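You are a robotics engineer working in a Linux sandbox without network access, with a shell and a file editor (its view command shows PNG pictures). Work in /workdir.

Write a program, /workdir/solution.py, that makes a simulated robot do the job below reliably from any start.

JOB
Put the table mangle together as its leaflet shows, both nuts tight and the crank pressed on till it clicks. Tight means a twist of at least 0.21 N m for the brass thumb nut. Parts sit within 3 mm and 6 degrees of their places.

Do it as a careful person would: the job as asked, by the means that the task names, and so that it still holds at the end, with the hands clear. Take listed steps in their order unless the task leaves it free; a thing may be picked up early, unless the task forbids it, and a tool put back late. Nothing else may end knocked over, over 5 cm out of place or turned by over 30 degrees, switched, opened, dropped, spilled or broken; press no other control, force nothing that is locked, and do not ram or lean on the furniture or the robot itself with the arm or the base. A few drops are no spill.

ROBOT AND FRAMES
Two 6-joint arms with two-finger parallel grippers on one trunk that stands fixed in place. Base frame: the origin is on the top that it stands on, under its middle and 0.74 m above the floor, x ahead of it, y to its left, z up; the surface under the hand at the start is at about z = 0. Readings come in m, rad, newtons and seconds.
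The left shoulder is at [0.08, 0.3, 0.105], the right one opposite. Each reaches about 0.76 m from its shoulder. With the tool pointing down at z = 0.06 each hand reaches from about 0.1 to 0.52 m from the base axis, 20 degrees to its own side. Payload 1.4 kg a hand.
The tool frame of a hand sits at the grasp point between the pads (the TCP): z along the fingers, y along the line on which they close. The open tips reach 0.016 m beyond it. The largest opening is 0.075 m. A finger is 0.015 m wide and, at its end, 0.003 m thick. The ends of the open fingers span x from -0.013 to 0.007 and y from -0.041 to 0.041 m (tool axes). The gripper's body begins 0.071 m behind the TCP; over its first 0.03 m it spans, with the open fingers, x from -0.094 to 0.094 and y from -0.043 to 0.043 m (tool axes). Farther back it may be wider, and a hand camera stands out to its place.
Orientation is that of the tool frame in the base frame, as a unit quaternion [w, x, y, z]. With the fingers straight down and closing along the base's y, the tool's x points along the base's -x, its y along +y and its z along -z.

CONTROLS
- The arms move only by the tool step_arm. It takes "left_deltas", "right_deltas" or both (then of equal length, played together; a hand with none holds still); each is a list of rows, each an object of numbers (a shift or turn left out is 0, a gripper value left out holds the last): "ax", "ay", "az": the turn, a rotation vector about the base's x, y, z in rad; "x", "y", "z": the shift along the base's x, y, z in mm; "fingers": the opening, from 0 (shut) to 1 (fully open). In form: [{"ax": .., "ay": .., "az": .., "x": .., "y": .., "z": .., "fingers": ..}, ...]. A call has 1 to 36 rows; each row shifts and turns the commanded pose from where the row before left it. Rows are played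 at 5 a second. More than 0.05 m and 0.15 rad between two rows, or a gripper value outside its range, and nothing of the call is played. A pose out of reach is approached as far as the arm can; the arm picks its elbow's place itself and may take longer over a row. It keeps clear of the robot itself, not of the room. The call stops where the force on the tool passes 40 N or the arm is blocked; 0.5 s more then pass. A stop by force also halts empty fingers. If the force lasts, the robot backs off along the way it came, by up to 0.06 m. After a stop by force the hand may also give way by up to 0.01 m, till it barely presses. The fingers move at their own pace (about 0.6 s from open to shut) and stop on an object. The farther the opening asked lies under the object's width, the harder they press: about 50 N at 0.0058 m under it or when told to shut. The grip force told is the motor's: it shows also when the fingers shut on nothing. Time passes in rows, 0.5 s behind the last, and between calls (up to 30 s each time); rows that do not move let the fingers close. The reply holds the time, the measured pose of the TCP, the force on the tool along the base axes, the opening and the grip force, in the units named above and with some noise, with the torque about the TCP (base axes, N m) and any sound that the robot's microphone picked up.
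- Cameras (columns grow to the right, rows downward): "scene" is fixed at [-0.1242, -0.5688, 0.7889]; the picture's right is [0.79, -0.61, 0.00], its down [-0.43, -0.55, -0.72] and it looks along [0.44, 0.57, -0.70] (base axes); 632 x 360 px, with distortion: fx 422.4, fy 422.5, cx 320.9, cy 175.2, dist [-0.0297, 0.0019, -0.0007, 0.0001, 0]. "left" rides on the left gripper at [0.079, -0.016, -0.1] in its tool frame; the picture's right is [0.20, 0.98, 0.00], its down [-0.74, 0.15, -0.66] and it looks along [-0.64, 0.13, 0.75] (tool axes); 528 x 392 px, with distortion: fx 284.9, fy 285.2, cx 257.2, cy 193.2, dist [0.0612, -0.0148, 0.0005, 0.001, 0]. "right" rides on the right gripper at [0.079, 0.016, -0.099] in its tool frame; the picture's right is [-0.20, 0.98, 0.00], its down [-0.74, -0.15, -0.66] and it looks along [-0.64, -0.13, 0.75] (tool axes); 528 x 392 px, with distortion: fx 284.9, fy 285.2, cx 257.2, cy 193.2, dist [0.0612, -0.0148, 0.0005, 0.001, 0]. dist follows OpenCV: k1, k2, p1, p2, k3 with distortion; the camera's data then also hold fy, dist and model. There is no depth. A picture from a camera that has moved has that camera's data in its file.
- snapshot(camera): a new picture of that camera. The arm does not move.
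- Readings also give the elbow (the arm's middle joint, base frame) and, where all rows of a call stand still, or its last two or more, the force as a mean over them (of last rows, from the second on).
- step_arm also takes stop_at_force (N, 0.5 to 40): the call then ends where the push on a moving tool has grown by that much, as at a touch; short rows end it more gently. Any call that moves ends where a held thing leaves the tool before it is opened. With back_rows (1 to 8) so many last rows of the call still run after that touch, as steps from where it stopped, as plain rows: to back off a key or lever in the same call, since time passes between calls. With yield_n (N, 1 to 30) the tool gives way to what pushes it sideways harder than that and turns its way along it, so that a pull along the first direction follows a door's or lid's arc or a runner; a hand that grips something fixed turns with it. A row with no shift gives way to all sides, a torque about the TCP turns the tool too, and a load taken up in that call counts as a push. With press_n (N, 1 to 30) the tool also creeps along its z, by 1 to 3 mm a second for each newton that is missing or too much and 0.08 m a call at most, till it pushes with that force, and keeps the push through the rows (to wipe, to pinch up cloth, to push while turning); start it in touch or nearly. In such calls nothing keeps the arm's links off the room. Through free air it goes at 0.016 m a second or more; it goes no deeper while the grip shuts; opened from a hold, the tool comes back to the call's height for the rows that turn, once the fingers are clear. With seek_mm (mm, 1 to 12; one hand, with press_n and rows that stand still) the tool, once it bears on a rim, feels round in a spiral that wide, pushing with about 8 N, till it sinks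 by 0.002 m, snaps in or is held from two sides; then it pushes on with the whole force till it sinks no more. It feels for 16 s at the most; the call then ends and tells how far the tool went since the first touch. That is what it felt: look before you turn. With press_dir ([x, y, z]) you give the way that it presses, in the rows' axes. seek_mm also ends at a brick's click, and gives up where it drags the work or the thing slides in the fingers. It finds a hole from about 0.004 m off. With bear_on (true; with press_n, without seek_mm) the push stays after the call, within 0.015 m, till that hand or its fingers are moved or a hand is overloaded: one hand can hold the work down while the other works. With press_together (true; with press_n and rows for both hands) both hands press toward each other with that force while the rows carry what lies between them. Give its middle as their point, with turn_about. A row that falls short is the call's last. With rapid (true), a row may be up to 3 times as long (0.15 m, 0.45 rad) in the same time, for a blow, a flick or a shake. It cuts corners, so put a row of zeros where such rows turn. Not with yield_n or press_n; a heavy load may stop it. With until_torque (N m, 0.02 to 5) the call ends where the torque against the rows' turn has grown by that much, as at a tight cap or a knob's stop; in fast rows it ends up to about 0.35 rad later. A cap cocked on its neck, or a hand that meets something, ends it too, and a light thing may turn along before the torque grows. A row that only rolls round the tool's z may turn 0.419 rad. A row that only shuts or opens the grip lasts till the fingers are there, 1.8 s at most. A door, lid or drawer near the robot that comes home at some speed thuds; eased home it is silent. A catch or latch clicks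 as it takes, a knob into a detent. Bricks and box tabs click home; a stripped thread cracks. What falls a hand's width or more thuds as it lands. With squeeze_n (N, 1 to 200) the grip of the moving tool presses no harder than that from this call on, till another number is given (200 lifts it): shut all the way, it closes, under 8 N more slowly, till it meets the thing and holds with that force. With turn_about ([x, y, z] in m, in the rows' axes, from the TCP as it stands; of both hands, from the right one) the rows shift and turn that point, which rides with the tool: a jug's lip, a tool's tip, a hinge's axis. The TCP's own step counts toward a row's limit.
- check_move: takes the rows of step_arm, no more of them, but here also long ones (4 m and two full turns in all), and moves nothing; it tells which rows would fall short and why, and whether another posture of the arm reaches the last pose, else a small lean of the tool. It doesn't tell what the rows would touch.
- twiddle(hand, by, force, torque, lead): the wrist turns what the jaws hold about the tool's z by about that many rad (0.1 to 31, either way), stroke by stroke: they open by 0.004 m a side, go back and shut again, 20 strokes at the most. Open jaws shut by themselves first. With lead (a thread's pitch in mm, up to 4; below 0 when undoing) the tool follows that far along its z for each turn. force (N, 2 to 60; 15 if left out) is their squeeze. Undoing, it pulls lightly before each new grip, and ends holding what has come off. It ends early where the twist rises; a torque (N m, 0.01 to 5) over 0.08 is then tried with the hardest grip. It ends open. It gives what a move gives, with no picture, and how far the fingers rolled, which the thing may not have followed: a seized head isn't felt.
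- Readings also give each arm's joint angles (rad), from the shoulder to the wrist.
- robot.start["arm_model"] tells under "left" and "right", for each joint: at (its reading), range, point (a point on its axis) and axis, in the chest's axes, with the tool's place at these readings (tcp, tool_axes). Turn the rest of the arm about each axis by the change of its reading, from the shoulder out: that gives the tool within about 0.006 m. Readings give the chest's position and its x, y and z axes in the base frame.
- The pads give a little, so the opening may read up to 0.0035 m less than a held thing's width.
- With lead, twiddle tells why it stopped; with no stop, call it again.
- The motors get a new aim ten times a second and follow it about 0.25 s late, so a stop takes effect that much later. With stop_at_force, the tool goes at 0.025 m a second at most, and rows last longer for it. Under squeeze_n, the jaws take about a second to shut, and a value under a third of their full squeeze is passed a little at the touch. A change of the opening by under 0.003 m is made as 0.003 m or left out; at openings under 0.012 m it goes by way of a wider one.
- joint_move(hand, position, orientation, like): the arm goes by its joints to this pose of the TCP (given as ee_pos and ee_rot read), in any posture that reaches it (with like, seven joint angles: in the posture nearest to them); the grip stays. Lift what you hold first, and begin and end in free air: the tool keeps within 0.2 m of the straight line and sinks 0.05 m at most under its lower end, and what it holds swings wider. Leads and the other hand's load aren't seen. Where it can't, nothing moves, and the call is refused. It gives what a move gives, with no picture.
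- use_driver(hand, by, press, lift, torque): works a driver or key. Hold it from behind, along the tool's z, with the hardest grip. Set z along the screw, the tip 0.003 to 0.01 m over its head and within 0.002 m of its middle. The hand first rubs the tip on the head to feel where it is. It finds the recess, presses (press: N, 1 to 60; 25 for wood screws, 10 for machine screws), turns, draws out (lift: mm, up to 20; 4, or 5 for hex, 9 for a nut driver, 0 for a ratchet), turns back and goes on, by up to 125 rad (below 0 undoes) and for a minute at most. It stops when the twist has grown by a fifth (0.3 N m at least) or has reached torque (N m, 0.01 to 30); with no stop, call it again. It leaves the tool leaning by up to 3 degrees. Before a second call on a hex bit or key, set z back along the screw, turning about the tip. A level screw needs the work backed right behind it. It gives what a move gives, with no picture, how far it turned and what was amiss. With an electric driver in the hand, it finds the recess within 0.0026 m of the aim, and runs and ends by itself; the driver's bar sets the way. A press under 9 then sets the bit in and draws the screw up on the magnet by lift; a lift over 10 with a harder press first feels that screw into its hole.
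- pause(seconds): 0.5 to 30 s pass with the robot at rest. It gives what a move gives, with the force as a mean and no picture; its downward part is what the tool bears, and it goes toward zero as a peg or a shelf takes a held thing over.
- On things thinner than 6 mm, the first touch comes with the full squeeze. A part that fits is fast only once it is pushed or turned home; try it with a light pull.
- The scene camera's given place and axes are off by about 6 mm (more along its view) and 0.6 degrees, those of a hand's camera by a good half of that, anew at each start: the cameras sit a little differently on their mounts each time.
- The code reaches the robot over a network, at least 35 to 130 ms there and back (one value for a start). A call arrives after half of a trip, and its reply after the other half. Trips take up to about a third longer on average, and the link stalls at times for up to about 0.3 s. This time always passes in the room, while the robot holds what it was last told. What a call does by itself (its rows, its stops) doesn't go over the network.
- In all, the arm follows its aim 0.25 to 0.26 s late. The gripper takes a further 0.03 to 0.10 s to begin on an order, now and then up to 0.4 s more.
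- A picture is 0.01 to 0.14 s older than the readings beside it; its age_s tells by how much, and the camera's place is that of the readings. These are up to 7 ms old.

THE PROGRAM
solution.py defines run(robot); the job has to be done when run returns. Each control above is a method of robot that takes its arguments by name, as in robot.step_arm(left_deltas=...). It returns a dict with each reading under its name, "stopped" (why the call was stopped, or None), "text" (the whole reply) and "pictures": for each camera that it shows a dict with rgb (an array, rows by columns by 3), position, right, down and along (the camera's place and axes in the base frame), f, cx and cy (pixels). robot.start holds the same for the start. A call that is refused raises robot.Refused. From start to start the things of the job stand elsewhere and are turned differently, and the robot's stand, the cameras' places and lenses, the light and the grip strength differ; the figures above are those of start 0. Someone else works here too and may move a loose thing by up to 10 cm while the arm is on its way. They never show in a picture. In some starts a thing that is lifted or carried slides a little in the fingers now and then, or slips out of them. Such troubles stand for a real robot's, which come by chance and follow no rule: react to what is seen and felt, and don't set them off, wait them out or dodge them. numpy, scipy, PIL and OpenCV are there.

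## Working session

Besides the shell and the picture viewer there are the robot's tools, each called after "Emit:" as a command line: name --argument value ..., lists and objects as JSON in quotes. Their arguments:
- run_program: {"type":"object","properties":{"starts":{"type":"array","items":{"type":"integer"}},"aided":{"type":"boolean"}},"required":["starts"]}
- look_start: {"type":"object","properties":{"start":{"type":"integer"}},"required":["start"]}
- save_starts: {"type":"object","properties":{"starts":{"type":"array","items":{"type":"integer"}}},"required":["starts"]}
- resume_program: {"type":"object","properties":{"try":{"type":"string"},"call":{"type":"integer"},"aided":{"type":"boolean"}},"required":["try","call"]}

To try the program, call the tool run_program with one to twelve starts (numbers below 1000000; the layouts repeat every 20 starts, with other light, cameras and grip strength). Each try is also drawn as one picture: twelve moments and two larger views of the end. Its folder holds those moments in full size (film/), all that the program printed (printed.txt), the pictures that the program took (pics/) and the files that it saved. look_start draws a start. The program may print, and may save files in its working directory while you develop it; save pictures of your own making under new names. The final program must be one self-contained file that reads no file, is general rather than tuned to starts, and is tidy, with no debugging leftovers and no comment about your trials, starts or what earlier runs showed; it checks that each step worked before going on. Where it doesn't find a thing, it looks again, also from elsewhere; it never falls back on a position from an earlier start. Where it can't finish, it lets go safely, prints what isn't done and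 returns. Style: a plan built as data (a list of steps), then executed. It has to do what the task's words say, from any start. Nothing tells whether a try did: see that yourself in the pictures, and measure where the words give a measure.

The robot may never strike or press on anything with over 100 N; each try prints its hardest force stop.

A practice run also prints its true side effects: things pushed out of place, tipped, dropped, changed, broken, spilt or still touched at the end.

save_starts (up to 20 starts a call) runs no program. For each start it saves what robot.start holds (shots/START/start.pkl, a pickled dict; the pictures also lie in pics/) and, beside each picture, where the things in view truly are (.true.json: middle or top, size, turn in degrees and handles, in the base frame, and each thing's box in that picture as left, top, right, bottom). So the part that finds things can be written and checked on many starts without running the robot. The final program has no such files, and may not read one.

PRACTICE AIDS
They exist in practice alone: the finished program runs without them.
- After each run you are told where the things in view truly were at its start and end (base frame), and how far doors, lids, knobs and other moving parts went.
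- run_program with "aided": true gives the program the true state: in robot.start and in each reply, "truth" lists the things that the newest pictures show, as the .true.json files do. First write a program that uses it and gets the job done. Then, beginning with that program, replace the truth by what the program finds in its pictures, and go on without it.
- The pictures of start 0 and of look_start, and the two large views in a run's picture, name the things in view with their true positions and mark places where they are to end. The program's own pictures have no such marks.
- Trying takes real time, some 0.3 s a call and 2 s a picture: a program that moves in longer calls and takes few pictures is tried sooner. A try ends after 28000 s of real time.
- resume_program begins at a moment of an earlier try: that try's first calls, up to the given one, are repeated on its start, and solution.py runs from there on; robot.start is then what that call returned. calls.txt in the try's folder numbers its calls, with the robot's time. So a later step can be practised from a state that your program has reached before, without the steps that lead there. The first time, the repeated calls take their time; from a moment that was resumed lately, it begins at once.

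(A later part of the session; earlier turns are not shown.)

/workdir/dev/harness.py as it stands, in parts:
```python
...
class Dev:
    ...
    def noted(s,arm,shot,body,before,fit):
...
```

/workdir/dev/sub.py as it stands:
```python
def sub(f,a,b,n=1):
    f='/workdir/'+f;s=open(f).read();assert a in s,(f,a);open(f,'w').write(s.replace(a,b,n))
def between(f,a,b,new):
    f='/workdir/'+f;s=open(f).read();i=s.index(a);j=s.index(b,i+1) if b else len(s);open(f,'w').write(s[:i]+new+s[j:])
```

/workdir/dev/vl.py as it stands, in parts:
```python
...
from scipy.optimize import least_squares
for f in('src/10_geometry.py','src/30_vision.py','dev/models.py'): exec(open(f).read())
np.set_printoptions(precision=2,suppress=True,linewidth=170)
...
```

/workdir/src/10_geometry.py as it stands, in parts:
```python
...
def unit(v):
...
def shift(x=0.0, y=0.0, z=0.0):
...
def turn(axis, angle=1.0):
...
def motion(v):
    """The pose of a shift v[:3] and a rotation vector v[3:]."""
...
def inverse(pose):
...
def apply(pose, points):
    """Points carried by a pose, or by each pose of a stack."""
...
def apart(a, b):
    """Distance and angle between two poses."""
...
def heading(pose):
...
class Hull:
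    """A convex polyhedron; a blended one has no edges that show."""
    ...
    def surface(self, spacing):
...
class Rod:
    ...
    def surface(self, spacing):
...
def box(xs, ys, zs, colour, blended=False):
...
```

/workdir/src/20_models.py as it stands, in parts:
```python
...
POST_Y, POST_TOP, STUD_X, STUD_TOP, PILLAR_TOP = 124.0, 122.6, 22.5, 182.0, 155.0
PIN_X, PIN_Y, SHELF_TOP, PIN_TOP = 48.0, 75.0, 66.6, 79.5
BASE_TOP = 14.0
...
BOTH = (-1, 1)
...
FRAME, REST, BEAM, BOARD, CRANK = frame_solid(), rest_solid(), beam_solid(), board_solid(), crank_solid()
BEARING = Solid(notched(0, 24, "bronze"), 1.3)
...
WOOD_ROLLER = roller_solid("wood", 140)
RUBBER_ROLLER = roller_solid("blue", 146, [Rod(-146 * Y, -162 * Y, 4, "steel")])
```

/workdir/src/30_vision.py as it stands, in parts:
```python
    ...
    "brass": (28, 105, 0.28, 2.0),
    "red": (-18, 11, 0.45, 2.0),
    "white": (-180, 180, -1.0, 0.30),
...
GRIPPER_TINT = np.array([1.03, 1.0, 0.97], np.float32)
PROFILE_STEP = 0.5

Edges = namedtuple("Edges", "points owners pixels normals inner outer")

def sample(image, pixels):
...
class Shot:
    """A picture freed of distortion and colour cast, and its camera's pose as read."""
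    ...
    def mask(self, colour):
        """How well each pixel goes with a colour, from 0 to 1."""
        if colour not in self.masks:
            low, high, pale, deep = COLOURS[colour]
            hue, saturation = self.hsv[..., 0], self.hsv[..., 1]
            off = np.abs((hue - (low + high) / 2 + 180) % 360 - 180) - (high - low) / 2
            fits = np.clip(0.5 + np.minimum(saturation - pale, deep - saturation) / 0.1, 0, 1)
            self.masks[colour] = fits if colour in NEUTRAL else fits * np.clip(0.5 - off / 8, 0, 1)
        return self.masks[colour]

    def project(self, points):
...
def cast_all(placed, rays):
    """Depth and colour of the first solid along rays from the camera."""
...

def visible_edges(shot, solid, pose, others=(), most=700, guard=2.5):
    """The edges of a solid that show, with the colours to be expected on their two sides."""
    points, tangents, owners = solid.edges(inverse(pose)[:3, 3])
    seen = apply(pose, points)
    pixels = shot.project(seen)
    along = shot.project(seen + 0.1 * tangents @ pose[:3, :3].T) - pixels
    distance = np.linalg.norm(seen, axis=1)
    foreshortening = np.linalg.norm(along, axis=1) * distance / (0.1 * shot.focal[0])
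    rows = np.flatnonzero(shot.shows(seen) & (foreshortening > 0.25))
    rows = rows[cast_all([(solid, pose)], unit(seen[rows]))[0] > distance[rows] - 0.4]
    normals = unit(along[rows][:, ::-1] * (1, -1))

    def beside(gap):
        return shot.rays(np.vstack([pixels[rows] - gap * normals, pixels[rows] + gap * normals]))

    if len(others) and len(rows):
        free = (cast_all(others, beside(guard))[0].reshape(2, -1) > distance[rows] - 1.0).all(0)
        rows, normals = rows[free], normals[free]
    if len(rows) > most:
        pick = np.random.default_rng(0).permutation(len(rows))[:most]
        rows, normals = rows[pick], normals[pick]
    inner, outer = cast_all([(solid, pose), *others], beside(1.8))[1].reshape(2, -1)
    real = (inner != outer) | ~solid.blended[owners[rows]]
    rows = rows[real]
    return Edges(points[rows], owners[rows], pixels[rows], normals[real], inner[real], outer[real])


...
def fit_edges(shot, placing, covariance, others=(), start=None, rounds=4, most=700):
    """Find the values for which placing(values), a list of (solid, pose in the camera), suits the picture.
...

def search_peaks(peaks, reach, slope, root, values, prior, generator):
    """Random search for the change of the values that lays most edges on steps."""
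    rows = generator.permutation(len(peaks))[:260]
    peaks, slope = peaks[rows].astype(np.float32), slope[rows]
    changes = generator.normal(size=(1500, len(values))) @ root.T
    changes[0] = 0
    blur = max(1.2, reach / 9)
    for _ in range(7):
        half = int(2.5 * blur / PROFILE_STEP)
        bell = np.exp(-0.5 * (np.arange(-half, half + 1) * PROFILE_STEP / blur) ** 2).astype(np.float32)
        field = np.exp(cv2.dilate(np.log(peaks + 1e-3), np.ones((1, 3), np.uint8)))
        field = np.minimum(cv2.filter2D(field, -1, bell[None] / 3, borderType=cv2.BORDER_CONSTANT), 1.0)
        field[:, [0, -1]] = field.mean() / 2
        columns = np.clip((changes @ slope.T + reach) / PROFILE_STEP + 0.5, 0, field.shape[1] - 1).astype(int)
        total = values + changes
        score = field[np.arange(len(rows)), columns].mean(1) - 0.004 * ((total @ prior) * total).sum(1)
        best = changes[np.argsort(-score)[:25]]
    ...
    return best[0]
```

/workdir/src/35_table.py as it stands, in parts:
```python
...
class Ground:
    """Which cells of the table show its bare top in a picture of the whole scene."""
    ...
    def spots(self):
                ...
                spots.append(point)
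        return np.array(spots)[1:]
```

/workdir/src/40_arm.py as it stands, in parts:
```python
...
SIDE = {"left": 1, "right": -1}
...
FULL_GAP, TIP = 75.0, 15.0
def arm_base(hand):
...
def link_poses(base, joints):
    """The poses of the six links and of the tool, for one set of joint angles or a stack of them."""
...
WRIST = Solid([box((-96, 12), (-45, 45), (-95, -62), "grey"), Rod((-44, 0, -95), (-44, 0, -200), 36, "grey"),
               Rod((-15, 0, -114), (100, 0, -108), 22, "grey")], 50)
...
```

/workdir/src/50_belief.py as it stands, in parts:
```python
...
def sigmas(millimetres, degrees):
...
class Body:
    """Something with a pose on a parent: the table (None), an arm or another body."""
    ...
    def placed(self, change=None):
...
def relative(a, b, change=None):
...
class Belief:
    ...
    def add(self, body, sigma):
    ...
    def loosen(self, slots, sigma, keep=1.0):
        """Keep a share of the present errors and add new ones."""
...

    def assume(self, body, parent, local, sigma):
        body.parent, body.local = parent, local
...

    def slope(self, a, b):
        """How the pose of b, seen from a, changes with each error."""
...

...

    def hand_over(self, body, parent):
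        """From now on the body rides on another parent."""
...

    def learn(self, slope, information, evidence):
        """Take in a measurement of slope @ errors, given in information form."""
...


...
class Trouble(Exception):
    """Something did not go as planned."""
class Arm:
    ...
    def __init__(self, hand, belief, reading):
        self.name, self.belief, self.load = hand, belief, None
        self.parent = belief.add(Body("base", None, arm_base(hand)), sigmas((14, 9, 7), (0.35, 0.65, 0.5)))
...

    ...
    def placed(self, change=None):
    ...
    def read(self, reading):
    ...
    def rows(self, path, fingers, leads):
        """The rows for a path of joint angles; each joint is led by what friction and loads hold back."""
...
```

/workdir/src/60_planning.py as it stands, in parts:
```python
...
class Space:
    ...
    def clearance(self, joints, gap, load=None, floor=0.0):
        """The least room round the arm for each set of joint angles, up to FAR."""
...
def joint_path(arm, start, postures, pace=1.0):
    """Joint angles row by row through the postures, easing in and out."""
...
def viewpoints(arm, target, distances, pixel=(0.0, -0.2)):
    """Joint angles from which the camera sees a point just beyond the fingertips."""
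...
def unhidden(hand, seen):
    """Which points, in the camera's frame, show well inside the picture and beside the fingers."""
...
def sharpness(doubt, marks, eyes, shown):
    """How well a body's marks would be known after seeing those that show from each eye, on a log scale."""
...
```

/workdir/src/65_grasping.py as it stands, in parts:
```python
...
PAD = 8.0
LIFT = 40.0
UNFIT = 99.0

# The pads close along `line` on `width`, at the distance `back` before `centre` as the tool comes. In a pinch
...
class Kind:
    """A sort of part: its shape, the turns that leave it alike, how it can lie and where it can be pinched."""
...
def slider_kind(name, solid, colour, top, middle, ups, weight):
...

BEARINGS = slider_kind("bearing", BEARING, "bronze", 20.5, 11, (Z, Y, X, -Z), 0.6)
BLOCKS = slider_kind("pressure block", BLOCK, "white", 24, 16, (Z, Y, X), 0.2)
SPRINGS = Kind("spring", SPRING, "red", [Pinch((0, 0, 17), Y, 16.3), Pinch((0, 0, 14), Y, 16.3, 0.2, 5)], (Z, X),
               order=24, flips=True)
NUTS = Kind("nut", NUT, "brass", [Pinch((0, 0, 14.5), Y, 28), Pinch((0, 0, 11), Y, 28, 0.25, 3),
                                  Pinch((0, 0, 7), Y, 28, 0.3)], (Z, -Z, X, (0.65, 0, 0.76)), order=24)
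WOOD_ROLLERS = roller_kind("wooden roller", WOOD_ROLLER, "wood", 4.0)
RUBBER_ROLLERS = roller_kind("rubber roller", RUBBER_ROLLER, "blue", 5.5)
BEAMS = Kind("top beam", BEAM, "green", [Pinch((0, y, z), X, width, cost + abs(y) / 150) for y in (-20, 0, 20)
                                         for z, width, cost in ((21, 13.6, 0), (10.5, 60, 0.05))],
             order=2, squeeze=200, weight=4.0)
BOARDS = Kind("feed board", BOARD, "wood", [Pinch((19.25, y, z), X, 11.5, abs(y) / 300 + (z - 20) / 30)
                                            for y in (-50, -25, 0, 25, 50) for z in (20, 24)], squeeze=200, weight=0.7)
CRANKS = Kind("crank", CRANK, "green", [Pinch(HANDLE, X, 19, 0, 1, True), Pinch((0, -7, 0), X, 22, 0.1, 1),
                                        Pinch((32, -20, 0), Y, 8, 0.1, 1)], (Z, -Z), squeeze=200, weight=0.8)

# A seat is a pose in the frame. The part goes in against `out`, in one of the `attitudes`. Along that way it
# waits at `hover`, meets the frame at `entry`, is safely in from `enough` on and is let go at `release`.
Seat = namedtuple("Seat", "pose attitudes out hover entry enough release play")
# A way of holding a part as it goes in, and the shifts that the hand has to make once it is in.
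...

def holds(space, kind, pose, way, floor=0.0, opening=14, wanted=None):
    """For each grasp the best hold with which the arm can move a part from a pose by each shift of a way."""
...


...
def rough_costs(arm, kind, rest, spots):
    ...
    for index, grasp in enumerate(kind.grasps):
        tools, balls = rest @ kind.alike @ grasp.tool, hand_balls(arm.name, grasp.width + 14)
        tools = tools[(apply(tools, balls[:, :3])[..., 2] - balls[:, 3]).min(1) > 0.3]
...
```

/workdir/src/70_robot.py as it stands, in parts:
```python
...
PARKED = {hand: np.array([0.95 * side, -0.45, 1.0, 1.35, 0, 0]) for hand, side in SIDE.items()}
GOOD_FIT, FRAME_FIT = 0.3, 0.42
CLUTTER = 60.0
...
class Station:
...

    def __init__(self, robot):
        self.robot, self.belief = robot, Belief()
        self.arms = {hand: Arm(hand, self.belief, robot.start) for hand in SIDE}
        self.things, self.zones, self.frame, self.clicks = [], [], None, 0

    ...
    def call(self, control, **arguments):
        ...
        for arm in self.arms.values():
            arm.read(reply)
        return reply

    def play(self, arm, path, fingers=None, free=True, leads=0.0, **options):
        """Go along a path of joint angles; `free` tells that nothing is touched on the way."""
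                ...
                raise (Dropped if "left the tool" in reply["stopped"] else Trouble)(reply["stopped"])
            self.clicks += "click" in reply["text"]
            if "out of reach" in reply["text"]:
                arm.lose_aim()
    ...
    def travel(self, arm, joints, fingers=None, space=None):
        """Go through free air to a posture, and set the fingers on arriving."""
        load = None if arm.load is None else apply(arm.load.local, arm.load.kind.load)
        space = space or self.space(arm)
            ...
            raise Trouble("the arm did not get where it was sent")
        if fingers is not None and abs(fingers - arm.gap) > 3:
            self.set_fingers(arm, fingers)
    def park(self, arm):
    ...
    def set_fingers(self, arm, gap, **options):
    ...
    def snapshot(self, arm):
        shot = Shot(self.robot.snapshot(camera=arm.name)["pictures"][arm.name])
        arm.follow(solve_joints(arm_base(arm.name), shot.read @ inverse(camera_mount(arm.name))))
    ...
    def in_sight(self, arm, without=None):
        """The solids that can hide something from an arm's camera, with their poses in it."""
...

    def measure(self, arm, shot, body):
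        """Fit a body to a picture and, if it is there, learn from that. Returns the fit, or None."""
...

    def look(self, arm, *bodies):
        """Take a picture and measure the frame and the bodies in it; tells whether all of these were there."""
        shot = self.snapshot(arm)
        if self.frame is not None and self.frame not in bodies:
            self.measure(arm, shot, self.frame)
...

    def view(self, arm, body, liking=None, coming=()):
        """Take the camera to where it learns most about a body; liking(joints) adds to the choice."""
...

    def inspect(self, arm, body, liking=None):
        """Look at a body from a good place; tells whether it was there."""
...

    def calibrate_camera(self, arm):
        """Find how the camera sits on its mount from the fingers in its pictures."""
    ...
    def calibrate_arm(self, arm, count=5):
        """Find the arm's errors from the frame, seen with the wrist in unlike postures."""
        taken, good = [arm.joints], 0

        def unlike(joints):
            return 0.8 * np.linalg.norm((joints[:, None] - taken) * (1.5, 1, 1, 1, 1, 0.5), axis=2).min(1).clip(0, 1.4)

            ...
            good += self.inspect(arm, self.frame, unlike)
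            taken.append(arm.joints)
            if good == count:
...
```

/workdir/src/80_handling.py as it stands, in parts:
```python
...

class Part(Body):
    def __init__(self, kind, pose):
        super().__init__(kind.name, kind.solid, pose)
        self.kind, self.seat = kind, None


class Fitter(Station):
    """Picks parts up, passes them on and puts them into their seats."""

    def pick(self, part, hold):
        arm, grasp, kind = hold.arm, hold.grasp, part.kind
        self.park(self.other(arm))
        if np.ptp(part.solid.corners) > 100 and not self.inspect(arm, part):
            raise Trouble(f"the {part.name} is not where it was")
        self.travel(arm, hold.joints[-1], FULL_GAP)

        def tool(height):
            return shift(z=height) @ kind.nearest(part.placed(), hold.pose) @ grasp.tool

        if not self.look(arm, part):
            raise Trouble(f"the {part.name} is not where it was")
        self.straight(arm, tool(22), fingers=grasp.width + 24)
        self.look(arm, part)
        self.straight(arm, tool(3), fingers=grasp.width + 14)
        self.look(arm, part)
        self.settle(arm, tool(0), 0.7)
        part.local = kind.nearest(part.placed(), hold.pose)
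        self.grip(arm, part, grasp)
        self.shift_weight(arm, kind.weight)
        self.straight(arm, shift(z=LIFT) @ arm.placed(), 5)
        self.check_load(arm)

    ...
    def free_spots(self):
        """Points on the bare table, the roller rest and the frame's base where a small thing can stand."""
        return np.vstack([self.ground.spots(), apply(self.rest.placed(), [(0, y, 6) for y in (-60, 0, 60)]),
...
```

```bash
cd /workdir; grep -l "poke F" runs/*/log.txt; grep -h "poke\|snap\|held F" runs/019_start2/log.txt runs/02*/log.txt 2>/dev/null| cut -c1-150; ls runs | tail -4; tail -20 runs/019_start2/printed.txt
```

```text
runs/019_start2/log.txt
  #288 t440 held F1 right off [0.4 1.1 0.9] [ 0.3  0.  -0.1] F [ 1.  -1.   0.1] gap 8.4 W 0.86
  #289 t442 held F2 right off [0.3 1.6 1.1] [ 0.3 -0.1  0.2] F [ 0.4 -1.3 -1.6] gap 8.4 W 0.86
  #290 t443 held F3 right off [0.2 2.  1. ] [ 0.4 -0.1  0.1] F [-3.6 -4.  -2.8] gap 8.4 W 0.86
  #291 t444 held F4 right off [0.3 2.3 0.8] [0.5 0.  0.1] F [-0.6 -3.7  0.1] gap 8.4 W 0.86
  #292 t445 held F6 right off [0.4 3.1 0.9] [ 0.6 -0.2  0. ] F [-1.8 -4.5 -1.4] gap 8.4 W 0.86
poke 0.16740918284207526 [ 429.  -176.   103.3] [ -74.1 -109.5  -97.4]
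CHECKPOINT poke call 308 t 465
  #309 t466 poke F3 right off [ 3.2 -9.4  0.1] [-0.3  0.  -1.6] F [ -1.4 -11.6   1.4] gap 0.0 W 0.00
  #310 t468 poke F6 right off [ 3.  -8.6  0.4] [ 0.1  0.  -1.6] F [ -2.4 -13.9   1.6] gap 0.0 W 0.00
  #311 t469 poke F9 right off [ 3.2 -8.   0.9] [-0.1 -0.2 -1.3] F [ -0.7 -17.8  -0.2] gap 0.0 W 0.00
  #312 t470 poke F12 right off [ 3.  -7.2  1.3] [ 0.1 -0.2 -1.3] F [ -0.3 -18.5   0.6] gap 0.0 W 0.00
  #313 t471 poke F15 right off [ 3.4 -6.7  1.8] [-0.1 -0.4 -1. ] F [ -2.6 -18.9   1. ] gap 0.0 W 0.00
  #314 t472 poke F18 right off [ 3.3 -5.7  3.2] [ 0.3 -0.6 -0.6] F [ -2.3 -19.8   1.1] gap 0.0 W 0.00
  #315 t474 poke F21 right off [ 2.8 -4.7  4. ] [ 0.3 -0.6 -0.5] F [ -1.9 -21.5   1.5] gap 0.0 W 0.00
  #316 t475 poke F24 right off [ 2.1 -3.5  4.5] [ 0.3 -0.8 -0.2] F [  0.2 -27.1   1.4] gap 0.0 W 0.00
  #317 t476 poke F27 right off [ 1.7 -2.6  4.7] [ 0.3 -0.8 -0.1] F [  1.9 -31.4  -1.1] gap 0.0 W 0.00
  #318 t477 poke F30 right off [ 1.5 -1.8  5.1] [ 0.2 -1.2  0.2] F [ -1.8 -29.   -0.4] gap 0.0 W 0.00
  #319 t478 poke F33 right off [ 0.6 -0.5  5.9] [ 0.6 -0.7  0.4] F [  1.1 -33.5   0.6] gap 0.0 W 0.00
   #320 t480 SAYS ['heard: snap']
  #320 t480 poke off right off [0.3 0.1 3.3] [ 0.1 -1.   0.5] F [-1.7 -2.   3.1] gap 0.0 W 0.00
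019_start2
019_start5
019_start7
019_start8
```

```bash
cd /workdir; cat > /tmp/e.py <<'E'
exec(open('/workdir/dev/sub.py').read())
# ---- belief
between('src/50_belief.py','    def assume(self','    def slope(','''    def assume(self, body, parent, local):
        """Take a body to be exactly at a pose on a parent."""
        body.parent, body.local = parent, local
        self.loosen(body.slots, np.zeros(6), keep=0.0)

    def widen(self, body, covariance):
        self.covariance[np.ix_(body.slots, body.slots)] += covariance

''')
between('src/50_belief.py','    def hand_over(self','    def learn(self','')
sub('src/50_belief.py','self.name, self.belief, self.load = hand, belief, None','self.name, self.belief = hand, belief\n        self.load = self.grasp = self.escape = None')
# ---- kinds
sub('src/65_grasping.py','BEARINGS = slider_kind("bearing", BEARING, "bronze"','FRAMES = Kind("frame", FRAME, "green", [], order=2)\nBEARINGS = slider_kind("bearing", BEARING, "metal"')
sub('src/65_grasping.py','BLOCK, "white", 24','BLOCK, "cream", 24')
sub('src/65_grasping.py','NUT, "brass", [','NUT, "metal", [')
sub('src/65_grasping.py','# A seat is a pose in','''

class Part(Body):
    """One of the mangle's parts: loose on the table, in a hand or in a seat of the frame."""

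    def __init__(self, kind):
        super().__init__(kind.name, kind.solid, np.eye(4))
        self.kind, self.seat, self.setbacks = kind, None, np.zeros((2, len(kind.grasps)))

    @property
    def middle(self):
        return apply(self.placed(), self.kind.middle)

    def wobble(self, sigma):
        """The covariance of errors along and about the parent's axes, turning about the pads or the middle."""
        back = inverse(self.local)
        pivot = apply(back, PAD * Z) if isinstance(self.parent, Arm) else self.kind.middle
        carry = np.kron(np.eye(2), back[:3, :3])
        carry[:3, 3:] = np.cross(pivot, back[:3, :3].T).T
        return carry @ np.diag(sigma ** 2) @ carry.T

    def straying(self):
        """The covariance of a move that the part may have made unnoticed."""
        if isinstance(self.parent, Arm):
            return self.wobble(sigmas((4, 0.3, 4), (0.6, 9, 0.6)))
        if self.seat is not None:
            return self.wobble(sigmas(1 + 5 * np.abs(self.seat.out), (3, 3, 1)))
        return self.wobble(sigmas((5, 5, 0.05), (0.02, 0.02, min(10.0, 400 / self.kind.size))))


# A seat is a pose in''')
sub('src/65_grasping.py','weight=0.8)\n\n\n\nclass','weight=0.8)\n\n\nclass')
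sub('src/65_grasping.py','opening=14, wanted','opening=OPENING, wanted')
sub('src/65_grasping.py','grasp.width + 14)','grasp.width + OPENING)')
sub('src/65_grasping.py','LIFT = 40.0\n','LIFT = 40.0\nOPENING = 15.0\n')
# ---- station
f='src/70_robot.py'
sub(f,'self.clicks += "click" in reply["text"]\n            ','')
sub(f,'''            arm.read(reply)
        return reply''','''            arm.read(reply)
        self.clicks += "click" in reply["text"] or "snap" in reply["text"]
        return reply''')
sub(f,'''and set the fingers on arriving."""
''','''with the fingers narrowed before or widened after."""
        if fingers is not None and fingers < arm.gap - 3:
            self.set_fingers(arm, fingers)
''')
sub(f,'if fingers is not None and abs(fingers - arm.gap) > 3:','if fingers is not None and fingers > arm.gap + 3:')
between(f,'    def measure(self','    def look(self','''    def suppose(self, part, parent, pose, sigma):
        self.belief.assume(part, parent, pose)
        self.belief.widen(part, part.wobble(sigma))

    def measure(self, arm, shot, body):
        """Fit a body to a picture and, if it is there, learn from that. Tells whether it was."""
        pose, slope = relative(arm.camera, body), self.belief.slope(arm.camera, body)
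        extents, rough = np.ptp(body.solid.corners, axis=0), 0.2 if body is self.frame or body is arm else 0.6
        line = pose[:3, :3].T @ apply(pose, body.solid.marks.mean(0))
        spans = np.maximum(np.roll(extents, 1), np.roll(extents, 2))
        noise = np.diag(np.square([0.2] * 3 + list(rough * 1.3 / spans)))
        noise[:3, :3] += np.outer(line, line) * (rough / np.median(extents)) ** 2
        prior = slope @ self.belief.covariance @ slope.T + noise + np.diag(np.square([0.4] * 3 + list(0.4 / spans)))
        least, fair = (FRAME_FIT, 0.48) if body is self.frame else (GOOD_FIT, 0.58)
        others = self.in_sight(arm, body)
        fit = best_fit(shot, body.solid, pose, prior, others, least + 0.1)
        if body is not arm and fit.support < fair and fit.count >= FEW_EDGES:
            wide = best_fit(shot, body.solid, pose, prior + body.straying(), others, fair + 0.1)
            if wide.support > max(fit.support + 0.15, 0.5) and wide.count >= 40:
                fit, prior = wide, prior + body.straying()
                self.belief.widen(body, body.straying())
                self.strayed(body, wide)
        self.noted(arm, shot, body, pose, fit)
        if fit.support < least or fit.count < FEW_EDGES:
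            return False
        soften = np.linalg.inv(np.eye(6) + 0.5 * fit.information @ noise)
        evidence = (fit.information + np.linalg.inv(prior)) @ fit.values
        self.belief.learn(slope, 0.5 * soften @ fit.information, 0.5 * soften @ evidence)
        return True

''')
sub(f,'if self.frame is not None and self.frame not in bodies:','if self.frame not in bodies:')
between(f,'    def view(self','    def inspect(self','''    def take_view(self, arm, joints, points, worth, hiding, coming=(), floor=CLUTTER):
        """Go to the best of some postures for seeing points; worth(rows, eyes, shown) rates some of them."""
        cameras, other = link_poses(arm.parent.local, joints)[-1] @ arm.camera.local, self.other(arm)
        backs = np.linalg.inv(cameras)
        seen = apply(backs, points)
        shown = unhidden(arm.name, seen)

        def ranked(rows):
            effort = 0.05 * np.abs(joints[rows] - arm.joints).sum(1)
            return rows[np.argsort(effort - worth(rows, cameras[rows, :3, 3], shown[rows]))]

        solids = [(thing.solid, thing.placed()) for thing in (*hiding, other)] + [(WRIST, other.placed())]
        space, order, clear = self.space(arm, coming=coming), ranked(np.arange(len(joints))), []
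        for first in range(0, len(order), 80):
            batch = order[first:first + 80]
            clear += list(batch[space.clearance(joints[batch], FULL_GAP, floor=floor) > 18][:7])
            if len(clear) > 50:
                break
        for k in clear:
            shown[k] &= unblocked([(solid, backs[k] @ pose) for solid, pose in solids], seen[k])
        for k in ranked(np.array(clear, int))[:6]:
            with suppress(Blocked):
                self.travel(arm, joints[k], FULL_GAP, space)
                return True
        return False

    def view(self, arm, body, unlike=(), coming=()):
        """Take the camera to where it learns most about a body, in a posture unlike the given ones."""
        pose, marks = body.placed(), body.solid.marks
        doubt = self.belief.doubt(None if body is self.frame else self.frame, body)
        joints = viewpoints(arm, apply(pose, marks.mean(0)), (160, 210, 270, 340))
        novelty = np.zeros(len(joints))
        if len(unlike):
            novelty = np.linalg.norm((joints[:, None] - unlike) * (1.5, 1, 1, 1, 1, 0.5), axis=2).min(1).clip(0, 1.4)

        def worth(rows, eyes, shown):
            return 2 * sharpness(doubt, marks, apply(inverse(pose), eyes), shown) + 2 * shown.mean(1) + 0.8 * novelty[rows]

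        hiding = [thing for thing in self.things if thing is not body]
        return self.take_view(arm, joints, apply(pose, marks), worth, hiding, coming)

''')
between(f,'    def inspect(self','    def calibrate_camera','''    def inspect(self, arm, body, unlike=()):
        """Look at a body from a good place; tells whether it was there."""
        return self.view(arm, body, unlike) and self.look(arm, body)

''')
between(f,'        taken, good = [arm.joints], 0','            taken.append','''        taken, good = [arm.joints], 0
        for _ in range(2 * count):
            good += self.inspect(arm, self.frame, taken)
''')
sub(f,'self.things, self.zones, self.frame, self.clicks = [], [], None, 0','''self.frame, *self.parts = [self.belief.add(Part(kind), np.zeros(6)) for kind in (FRAMES, *kinds)]
        self.things, self.zones, self.clicks = [], [], 0''')
sub(f,'def __init__(self, robot):','def __init__(self, robot, kinds):')
# ---- vision
f='src/30_vision.py'
sub(f,'''def visible_edges(''','''def unblocked(placed, points):
    """Which points, in the camera's frame, have no solid in front of them."""
    return cast_all(placed, unit(points))[0] > np.linalg.norm(points, axis=1) - 4


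def visible_edges(''')
sub(f,'''def search_peaks(''','''def best_fit(shot, solid, pose, covariance, others, enough):
    """Fit a solid's pose from several beginnings, till enough of its edges are found."""
    most, fits = 700 + 500 * (solid is FRAME), []
    for start in (None, *np.random.default_rng(0).multivariate_normal(np.zeros(6), covariance, 5)):
        fits.append(fit_edges(shot, lambda v: [(solid, pose @ motion(v))], covariance, others, start, most=most))
        if fits[-1].support > enough or fits[0].count < FEW_EDGES:
            break
    return max(fits, key=lambda fit: fit.support * (fit.count >= FEW_EDGES) * min(1, fit.count / (0.7 * fits[0].count + 1)))


def search_peaks(''')
sub(f,'PROFILE_STEP = 0.5\n','PROFILE_STEP = 0.5\nFEW_EDGES = 15\n')
sub(f,'''    "red": (''','''    "metal": (12, 62, 0.52, 2.0),\n    "red": (''')
E
python3 /tmp/e.py; cat > src/75_finding.py <<'E'


# ----------------------------------------------------------------------------
# Finding parts
# ----------------------------------------------------------------------------

UNKNOWN = 0.3
LEVELS = (PILLAR_TOP + 10, SHELF_TOP + 8, BASE_TOP, 6.0)
CRADLE_X, CRADLE_Z = 38.0, 32.0
Sighting = namedtuple("Sighting", "worth kind pose")


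def leaflet_zone(frame):
    """The space behind and to the left of the frame where the leaflet leans on its stand."""
    outline = ((85, 0), (175, 300), (400, 0), (400, 300))
    return Hull([(frame[0, 3] + x, frame[1, 3] + y, z) for x, z in outline for y in (200, 750)], "")


def within_reach(points):
    spans = [np.linalg.norm(points[..., :2] - arm_base(hand)[:2, 3], axis=-1) for hand in SIDE]
    nearest = np.minimum(*spans)
    return (nearest > 55) & (nearest < 620) & (points[..., 0] > 15) & (points[..., 0] < 620)


@lru_cache(maxsize=None)
def probes(kind, rest):
    """Points on a lying part that show its colour, and points in the air just round it."""
    solid, pose, generator = kind.solid, kind.rests[rest], np.random.default_rng(0)
    coloured = [piece.distance(solid.surface) for piece in solid.pieces if piece.colour not in ("steel", "hole")]
    inside = generator.choice(solid.surface[np.min(coloured, 0) < 0.1], 90)
    gap = np.clip(0.12 * kind.size, 5, 14)
    cloud = generator.uniform(solid.corners.min(0) - 2 * gap, solid.corners.max(0) + 2 * gap, (20000, 3))
    halo = cloud[(np.abs(solid.distance(cloud) - gap) < 0.3 * gap) & (apply(pose, cloud)[:, 2] > 0)]
    return apply(pose, inside), apply(pose, generator.choice(halo, 130))


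def match_colour(shot, camera, evidence, kind, rest, seeds):
    """The pose near some seeds in which a lying part best fills a patch of colour; also how full and how clearly."""
    generator, (inside, halo) = np.random.default_rng(0), probes(kind, rest)
    x, y, z = np.vstack([inside, halo]).T
    scatter = np.array([0.12 * kind.size, 0.12 * kind.size, 0, 0.3])
    places = np.c_[generator.choice(seeds, 600), generator.uniform(-math.pi, math.pi, 600)]
    places += scatter * generator.normal(size=places.shape)
    for _ in range(6):
        cos, sin = np.cos(places[:, 3:]), np.sin(places[:, 3:])
        points = places[:, None, :3] + np.stack([cos * x - sin * y, sin * x + cos * y, 0 * cos + z], -1)
        values = sample(evidence, shot.project(apply(inverse(camera), points)))
        full = values[:, :len(inside)].mean(1)
        contrast = full - values[:, len(inside):].mean(1)
        order = np.argsort(-contrast - 0.3 * full)[:12]
        best, scatter = places[order], 0.6 * scatter
        places = np.vstack([best, np.repeat(best, 15, 0) + scatter * generator.normal(size=(180, 4))])
    return shift(*best[0, :3]) @ turn(Z, best[0, 3]) @ kind.rests[rest], full[order[0]], contrast[order[0]]


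class Finder(Station):
    """Looks the table over for parts whose places are not known."""

    def __init__(self, robot, kinds):
        super().__init__(robot, kinds)
        self.ground = Ground(Shot(robot.start["pictures"]["scene"], on_hand=False))
        self.rest = Body("roller rest", REST, np.eye(4))
        self.mirages = []

    def evidence(self, shot, colour, known):
        """How much each pixel speaks for a new thing of a colour, given the colours of the known things in view."""
        masked = (known != "") & ~np.isin(known, list({"green", "wood"} - {colour}))
        masked = cv2.dilate(cv2.resize(masked.astype(np.uint8), shot.size, interpolation=cv2.INTER_NEAREST), np.ones((7, 7)))
        return np.where((masked > 0) | (shot.margin < 3), np.float32(UNKNOWN), shot.mask(colour))

    def floor_under(self, kind, eye, ray):
        """The height of what a part that shows along a ray would lie on."""
        for level in LEVELS if kind.size < 100 else ():
            point = eye + ray * (level + kind.size / 3 - eye[2]) / ray[2]
            below = np.array([*point[:2], level - 1])
            if level < eye[2] and any(thing.solid.distance(apply(inverse(thing.placed()), below)) < 0 for thing in self.things):
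                return level
        if kind in ROLLERS and self.rest not in self.things:
            return CRADLE_Z - 22
        return 0.0 if kind is FRAMES else 2.0

    def guesses(self, shot, camera, evidence, kind, near):
        """Poses in which a kind of part would explain a patch of its colour, each with a bonus."""
        solid = cv2.morphologyEx((evidence > 0.5).astype(np.uint8), cv2.MORPH_OPEN, np.ones((3, 3)))
        count, labels = cv2.connectedComponents(cv2.dilate(solid, np.ones((3, 3))))
        eye, extents = camera[:3, 3], np.sort(np.ptp(kind.solid.corners, axis=0))
        for label in range(1, count):
            pixels = np.argwhere((labels == label) & (solid > 0))[:, ::-1]
            rays = shot.rays(pixels[::len(pixels) // 200 + 1]) @ camera[:3, :3].T
            rays = rays[rays[:, 2] < -0.3]
            if not len(rays):
                continue
            floor = self.floor_under(kind, eye, rays.mean(0))
            seeds = eye + rays * (floor + min(extents[0] / 2, 22) - eye[2]) / rays[:, 2:]
            seeds[:, 2] = floor
            seeds = seeds[near(seeds)]
            distance = np.linalg.norm(seeds.mean(0) - eye) if len(seeds) else np.inf
            share = len(pixels) * (distance / shot.focal[0]) ** 2 / (extents[1] * extents[2])
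            if distance > (520 if kind.size < 100 else 800) or not 0.08 < share < 8:
                continue
            matches = [match_colour(shot, camera, evidence, kind, rest, seeds) for rest in range(len(kind.rests))]
            for rest, (pose, full, contrast) in enumerate(matches):
                self.matched(kind, rest, pose, full, contrast)
                if full > 0.5 and contrast > max(0.15, 0.7 * max(match[2] for match in matches)):
                    yield pose, 0.5 * contrast + 0.06 * (rest == 0)

    def cradles(self):
        """The poses that a roller can have on the rest."""
        rubber = [part.placed() for part in self.things if part.solid is RUBBER_ROLLER]
        if self.rest in self.things:
            return [self.rest.placed() @ shift(side * CRADLE_X, y, CRADLE_Z) for side in BOTH for y in (-14, 0, 14)]
        return [pose @ shift(2 * side * CRADLE_X, y) for pose in rubber for side in BOTH for y in (-14, 0, 14)]

    def clashes(self, kind, pose):
        """Would a part in this pose lie within a known thing, or where there has turned out to be none?"""
        points, middle = apply(pose, kind.load), apply(pose, kind.middle)
        depths = [thing.solid.distance(apply(inverse(thing.placed()), points)) for thing in self.things if thing is not self.rest]
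        return (any((depth < 0).mean() > 0.2 for depth in depths) or any(zone.distance(middle) < -20 for zone in self.zones)
                or any(other is kind and np.linalg.norm(middle - point) < 10 for other, point in self.mirages))

    def try_pose(self, shot, camera, kind, pose, others):
        """Fit a lying part to the edges near a guess; returns the share of its edges found and the better pose."""
        middle = shift(*apply(pose, kind.middle))
        tilt = 2.5 if kind is FRAMES else 0.7
        sigma = sigmas((2 + kind.size / 50, 2 + kind.size / 50, 2.5 * tilt + 0.7), (tilt, tilt, 2 + 200 / kind.size))

        def moved(values):
            return middle @ motion(values) @ inverse(middle) @ pose

        fit = fit_edges(shot, lambda v: [(kind.solid, inverse(camera) @ moved(v))], np.diag(sigma ** 2), others)
        level = fit.values * (1, 1, kind is not FRAMES, 0, 0, 1)
        return fit.support * min(1.0, fit.count / (25 + kind.size / 3)), moved(level)

    def sightings(self, arm, shot, kinds, near=within_reach, expected=()):
        """The new parts of some kinds that a picture shows, best first; one that looks alike may win instead."""
        camera, others = arm.camera.placed(), self.in_sight(arm)
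        grid = np.stack(np.meshgrid(np.arange(2, shot.size[0], 4), np.arange(2, shot.size[1], 4)), -1)
        known = cast_all(others, shot.rays(grid.reshape(-1, 2)))[1].reshape(grid.shape[:2])
        found = []
        for kind in dict.fromkeys([*kinds, *(other for other in METALS if set(kinds) & set(METALS))]):
            guesses = list(self.guesses(shot, camera, self.evidence(shot, kind.colour, known), kind, near))
            guesses += [(pose, 0.2) for pose in self.cradles() if kind in ROLLERS and near(pose[:3, 3])]
            guesses += [(pose, 0.25) for pose in expected if kind in kinds]
            for pose, bonus in guesses:
                middle = shift(*apply(pose, kind.middle))
                twin = middle @ turn(Z, math.pi) @ inverse(middle) @ pose
                for guess in (pose, twin) if apart(kind.nearest(twin, pose), pose)[1] > 0.3 else (pose,):
                    if not self.clashes(kind, guess):
                        support, better = self.try_pose(shot, camera, kind, guess, others)
                        self.tried(kind, better, support, bonus)
                        if support > FRAME_FIT:
                            found.append(Sighting(support + bonus, kind, better))
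        chosen = []
        for sighting in sorted(found, key=lambda sighting: -sighting.worth):
            points = apply(sighting.pose, sighting.kind.load)
            if all(other.kind.solid.distance(apply(inverse(other.pose), points)).min() > -1.5 for other in chosen):
                chosen.append(sighting)
        return [sighting for sighting in chosen if sighting.kind in kinds]

    def adopt(self, arm, shot, part, pose):
        """Take a sighting for a part, if measuring it bears that out."""
        sigma = sigmas((15, 15, 0.05), (0.02, 0.02, 4)) if part is self.frame else sigmas((3, 3, 2.2), (0.4, 0.4, 3))
        self.suppose(part, None, pose, sigma)
        if self.measure(arm, shot, part):
            self.things.append(part)
            self.belief.widen(part, 0.04 * part.straying())
        rollers = [thing.placed() for thing in self.things if thing.solid in (WOOD_ROLLER, RUBBER_ROLLER)]
        if len(rollers) == 2 and self.rest not in self.things:
            self.rest.local = shift(*(rollers[0] + rollers[1])[:2, 3] / 2) @ turn(Z, heading(rollers[0]))
            self.things.append(self.rest)

    def scan(self, weights, reach, floor):
        """Take a camera to where it sees the most of the weighted cells, and lower their weights; returns its arm."""
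        generator, cells = np.random.default_rng(int(weights.sum())), Ground.cells.reshape(-1, 3) + 10 * Z
        points = generator.choice(cells, 300, p=weights.ravel() / weights.sum())
        spans = cdist(points, points)
        heavy = (spans < 0.35 * reach).sum(1).argmax()
        arm = self.nearer_arm(points[heavy])
        targets = [points[heavy], *generator.choice(points[spans[heavy] < 0.4 * reach], 4)]
        joints = np.vstack([viewpoints(arm, target, (0.6 * reach, 0.8 * reach)) for target in targets])

        def quality(rays):
            distance = np.linalg.norm(rays, axis=-1)
            return np.clip((rays[..., 2] / distance - 0.4) / 0.3, 0, 1) / (1 + (distance / reach) ** 6)

        def worth(_, eyes, shown):
            return 12 * (shown * quality(eyes[:, None] - points)).mean(1)

        self.park(self.other(arm))
        self.take_view(arm, generator.permutation(joints)[:1500], points, worth, self.things, floor=floor)
        camera = arm.camera.placed()
        seen = apply(inverse(camera), cells)
        shown = unhidden(arm.name, seen) & unblocked(self.in_sight(arm), seen)
        spared = np.where(np.linalg.norm(cells - points[heavy], axis=1) < 0.25 * reach, 0.7, 1.0)
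        weights *= (spared * (1 - 0.85 * shown * quality(camera[:3, 3] - cells))).reshape(weights.shape)
        return arm

    def nearer_arm(self, point):
        return self.arms["left" if point[1] > 0 else "right"]

    def search(self, parts, weights, views, reach=420.0, floor=CLUTTER):
        """Look from one place after another till the parts are found; tells whether all of them were."""
        weights = weights * within_reach(Ground.cells)
        for zone in self.zones:
            weights *= zone.distance(Ground.cells) > 0
        for _ in range(views):
            arm = self.scan(weights, reach, floor)
            shot = self.snapshot(arm)
            if self.frame in self.things:
                self.measure(arm, shot, self.frame)
            for first in ([RUBBER_ROLLERS], [WOOD_ROLLERS], [kind for kind in KINDS if kind not in ROLLERS]):
                missing = [part for part in parts if part not in self.things and part.kind in first]
                for sighting in self.sightings(arm, shot, [part.kind for part in missing]) if missing else ():
                    for part in [part for part in missing if part.kind is sighting.kind and part not in self.things][:1]:
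                        self.adopt(arm, shot, part, sighting.pose)
            if all(part in self.things for part in parts):
                return True
        return False

    def find_frame(self):
        """Fold the arms back, then look for the frame from high above the table."""
        self.zones = [box((500, 900), (-900, 900), (0, 400), "")]
        for arm in self.arms.values():
            lifts = arm.joints + np.array([(0, -0.2, -0.1, 0, 0, 0), (0, -0.45, -0.1, -0.1, 0, 0)])
            self.play(arm, joint_path(arm, arm.joints, [*lifts, PARKED[arm.name]]))
            self.calibrate_camera(arm)
        if not self.search([self.frame], nearness((420, 80), 160), 10, reach=600, floor=STUD_TOP + 20):
            raise Trouble("the frame is not to be seen")
        if math.cos(heading(self.frame.local)) < 0:
            self.suppose(self.frame, None, self.frame.local @ turn(Z, math.pi), sigmas((10, 10, 0.05), (0.02, 0.02, 2)))
        self.zones = [leaflet_zone(self.frame.local)]

    def survey(self):
        self.search(self.parts, np.where(self.ground.bare, 0.1, 1.0), 12)

    def locate(self, part):
        """Make sure from close by where and how a loose part lies, and search for it if it is gone."""
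        for _ in range(4):
            if part not in self.things:
                weights = nearness(part.middle, 80) * part.local[:3, 3].any() + np.where(self.ground.bare, 0.002, 0.01)
                if not self.search([part], weights, 14):
                    break
            arm, middle = self.nearer_arm(part.middle), part.middle
            self.park(self.other(arm))
            if not self.view(arm, part):
                return
            shot = self.snapshot(arm)
            self.measure(arm, shot, self.frame)
            self.things.remove(part)
            found = self.sightings(arm, shot, [part.kind], lambda points: np.linalg.norm(points - middle, axis=-1) < 150,
                                   [part.placed()])
            if found:
                self.adopt(arm, shot, part, found[0].pose)
            if part not in self.things:
                self.mirages = self.mirages[-3:] + [(part.kind, middle)]
            elif np.linalg.norm(part.middle - middle) < 20:
                return
        raise Trouble(f"the {part.name} is not to be found")
E
cat > /tmp/e.py <<'E'
exec(open('/workdir/dev/sub.py').read())
sub('src/65_grasping.py','''weight=0.8)

''','''weight=0.8)
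ROLLERS, METALS = (WOOD_ROLLERS, RUBBER_ROLLERS), (BEARINGS, NUTS)
KINDS = (FRAMES, *ROLLERS, *METALS, BLOCKS, SPRINGS, BEAMS, BOARDS, CRANKS)

''')
sub('src/35_table.py','''        return np.array(spots)[1:]
''','''        return np.array(spots)[1:]


def nearness(point, scatter):
    """Weights for the cells that fall off with the distance from a point."""
    return np.exp(-0.5 * ((Ground.cells[..., :2] - point[:2]) ** 2).sum(-1) / scatter ** 2)
''')
sub('src/30_vision.py','''        if colour not in self.masks:
            low''','''        if colour == "cream":
            level = self.hsv[..., 2]
            around = cv2.medianBlur(np.clip(level, 1, 255).astype(np.uint8), 61)
            return self.mask("white") * np.clip((level / around - 1.04) / 0.14, 0, 1)
        if colour not in self.masks:
            low''')
E
python3 /tmp/e.py
```

```text
(no output)
```

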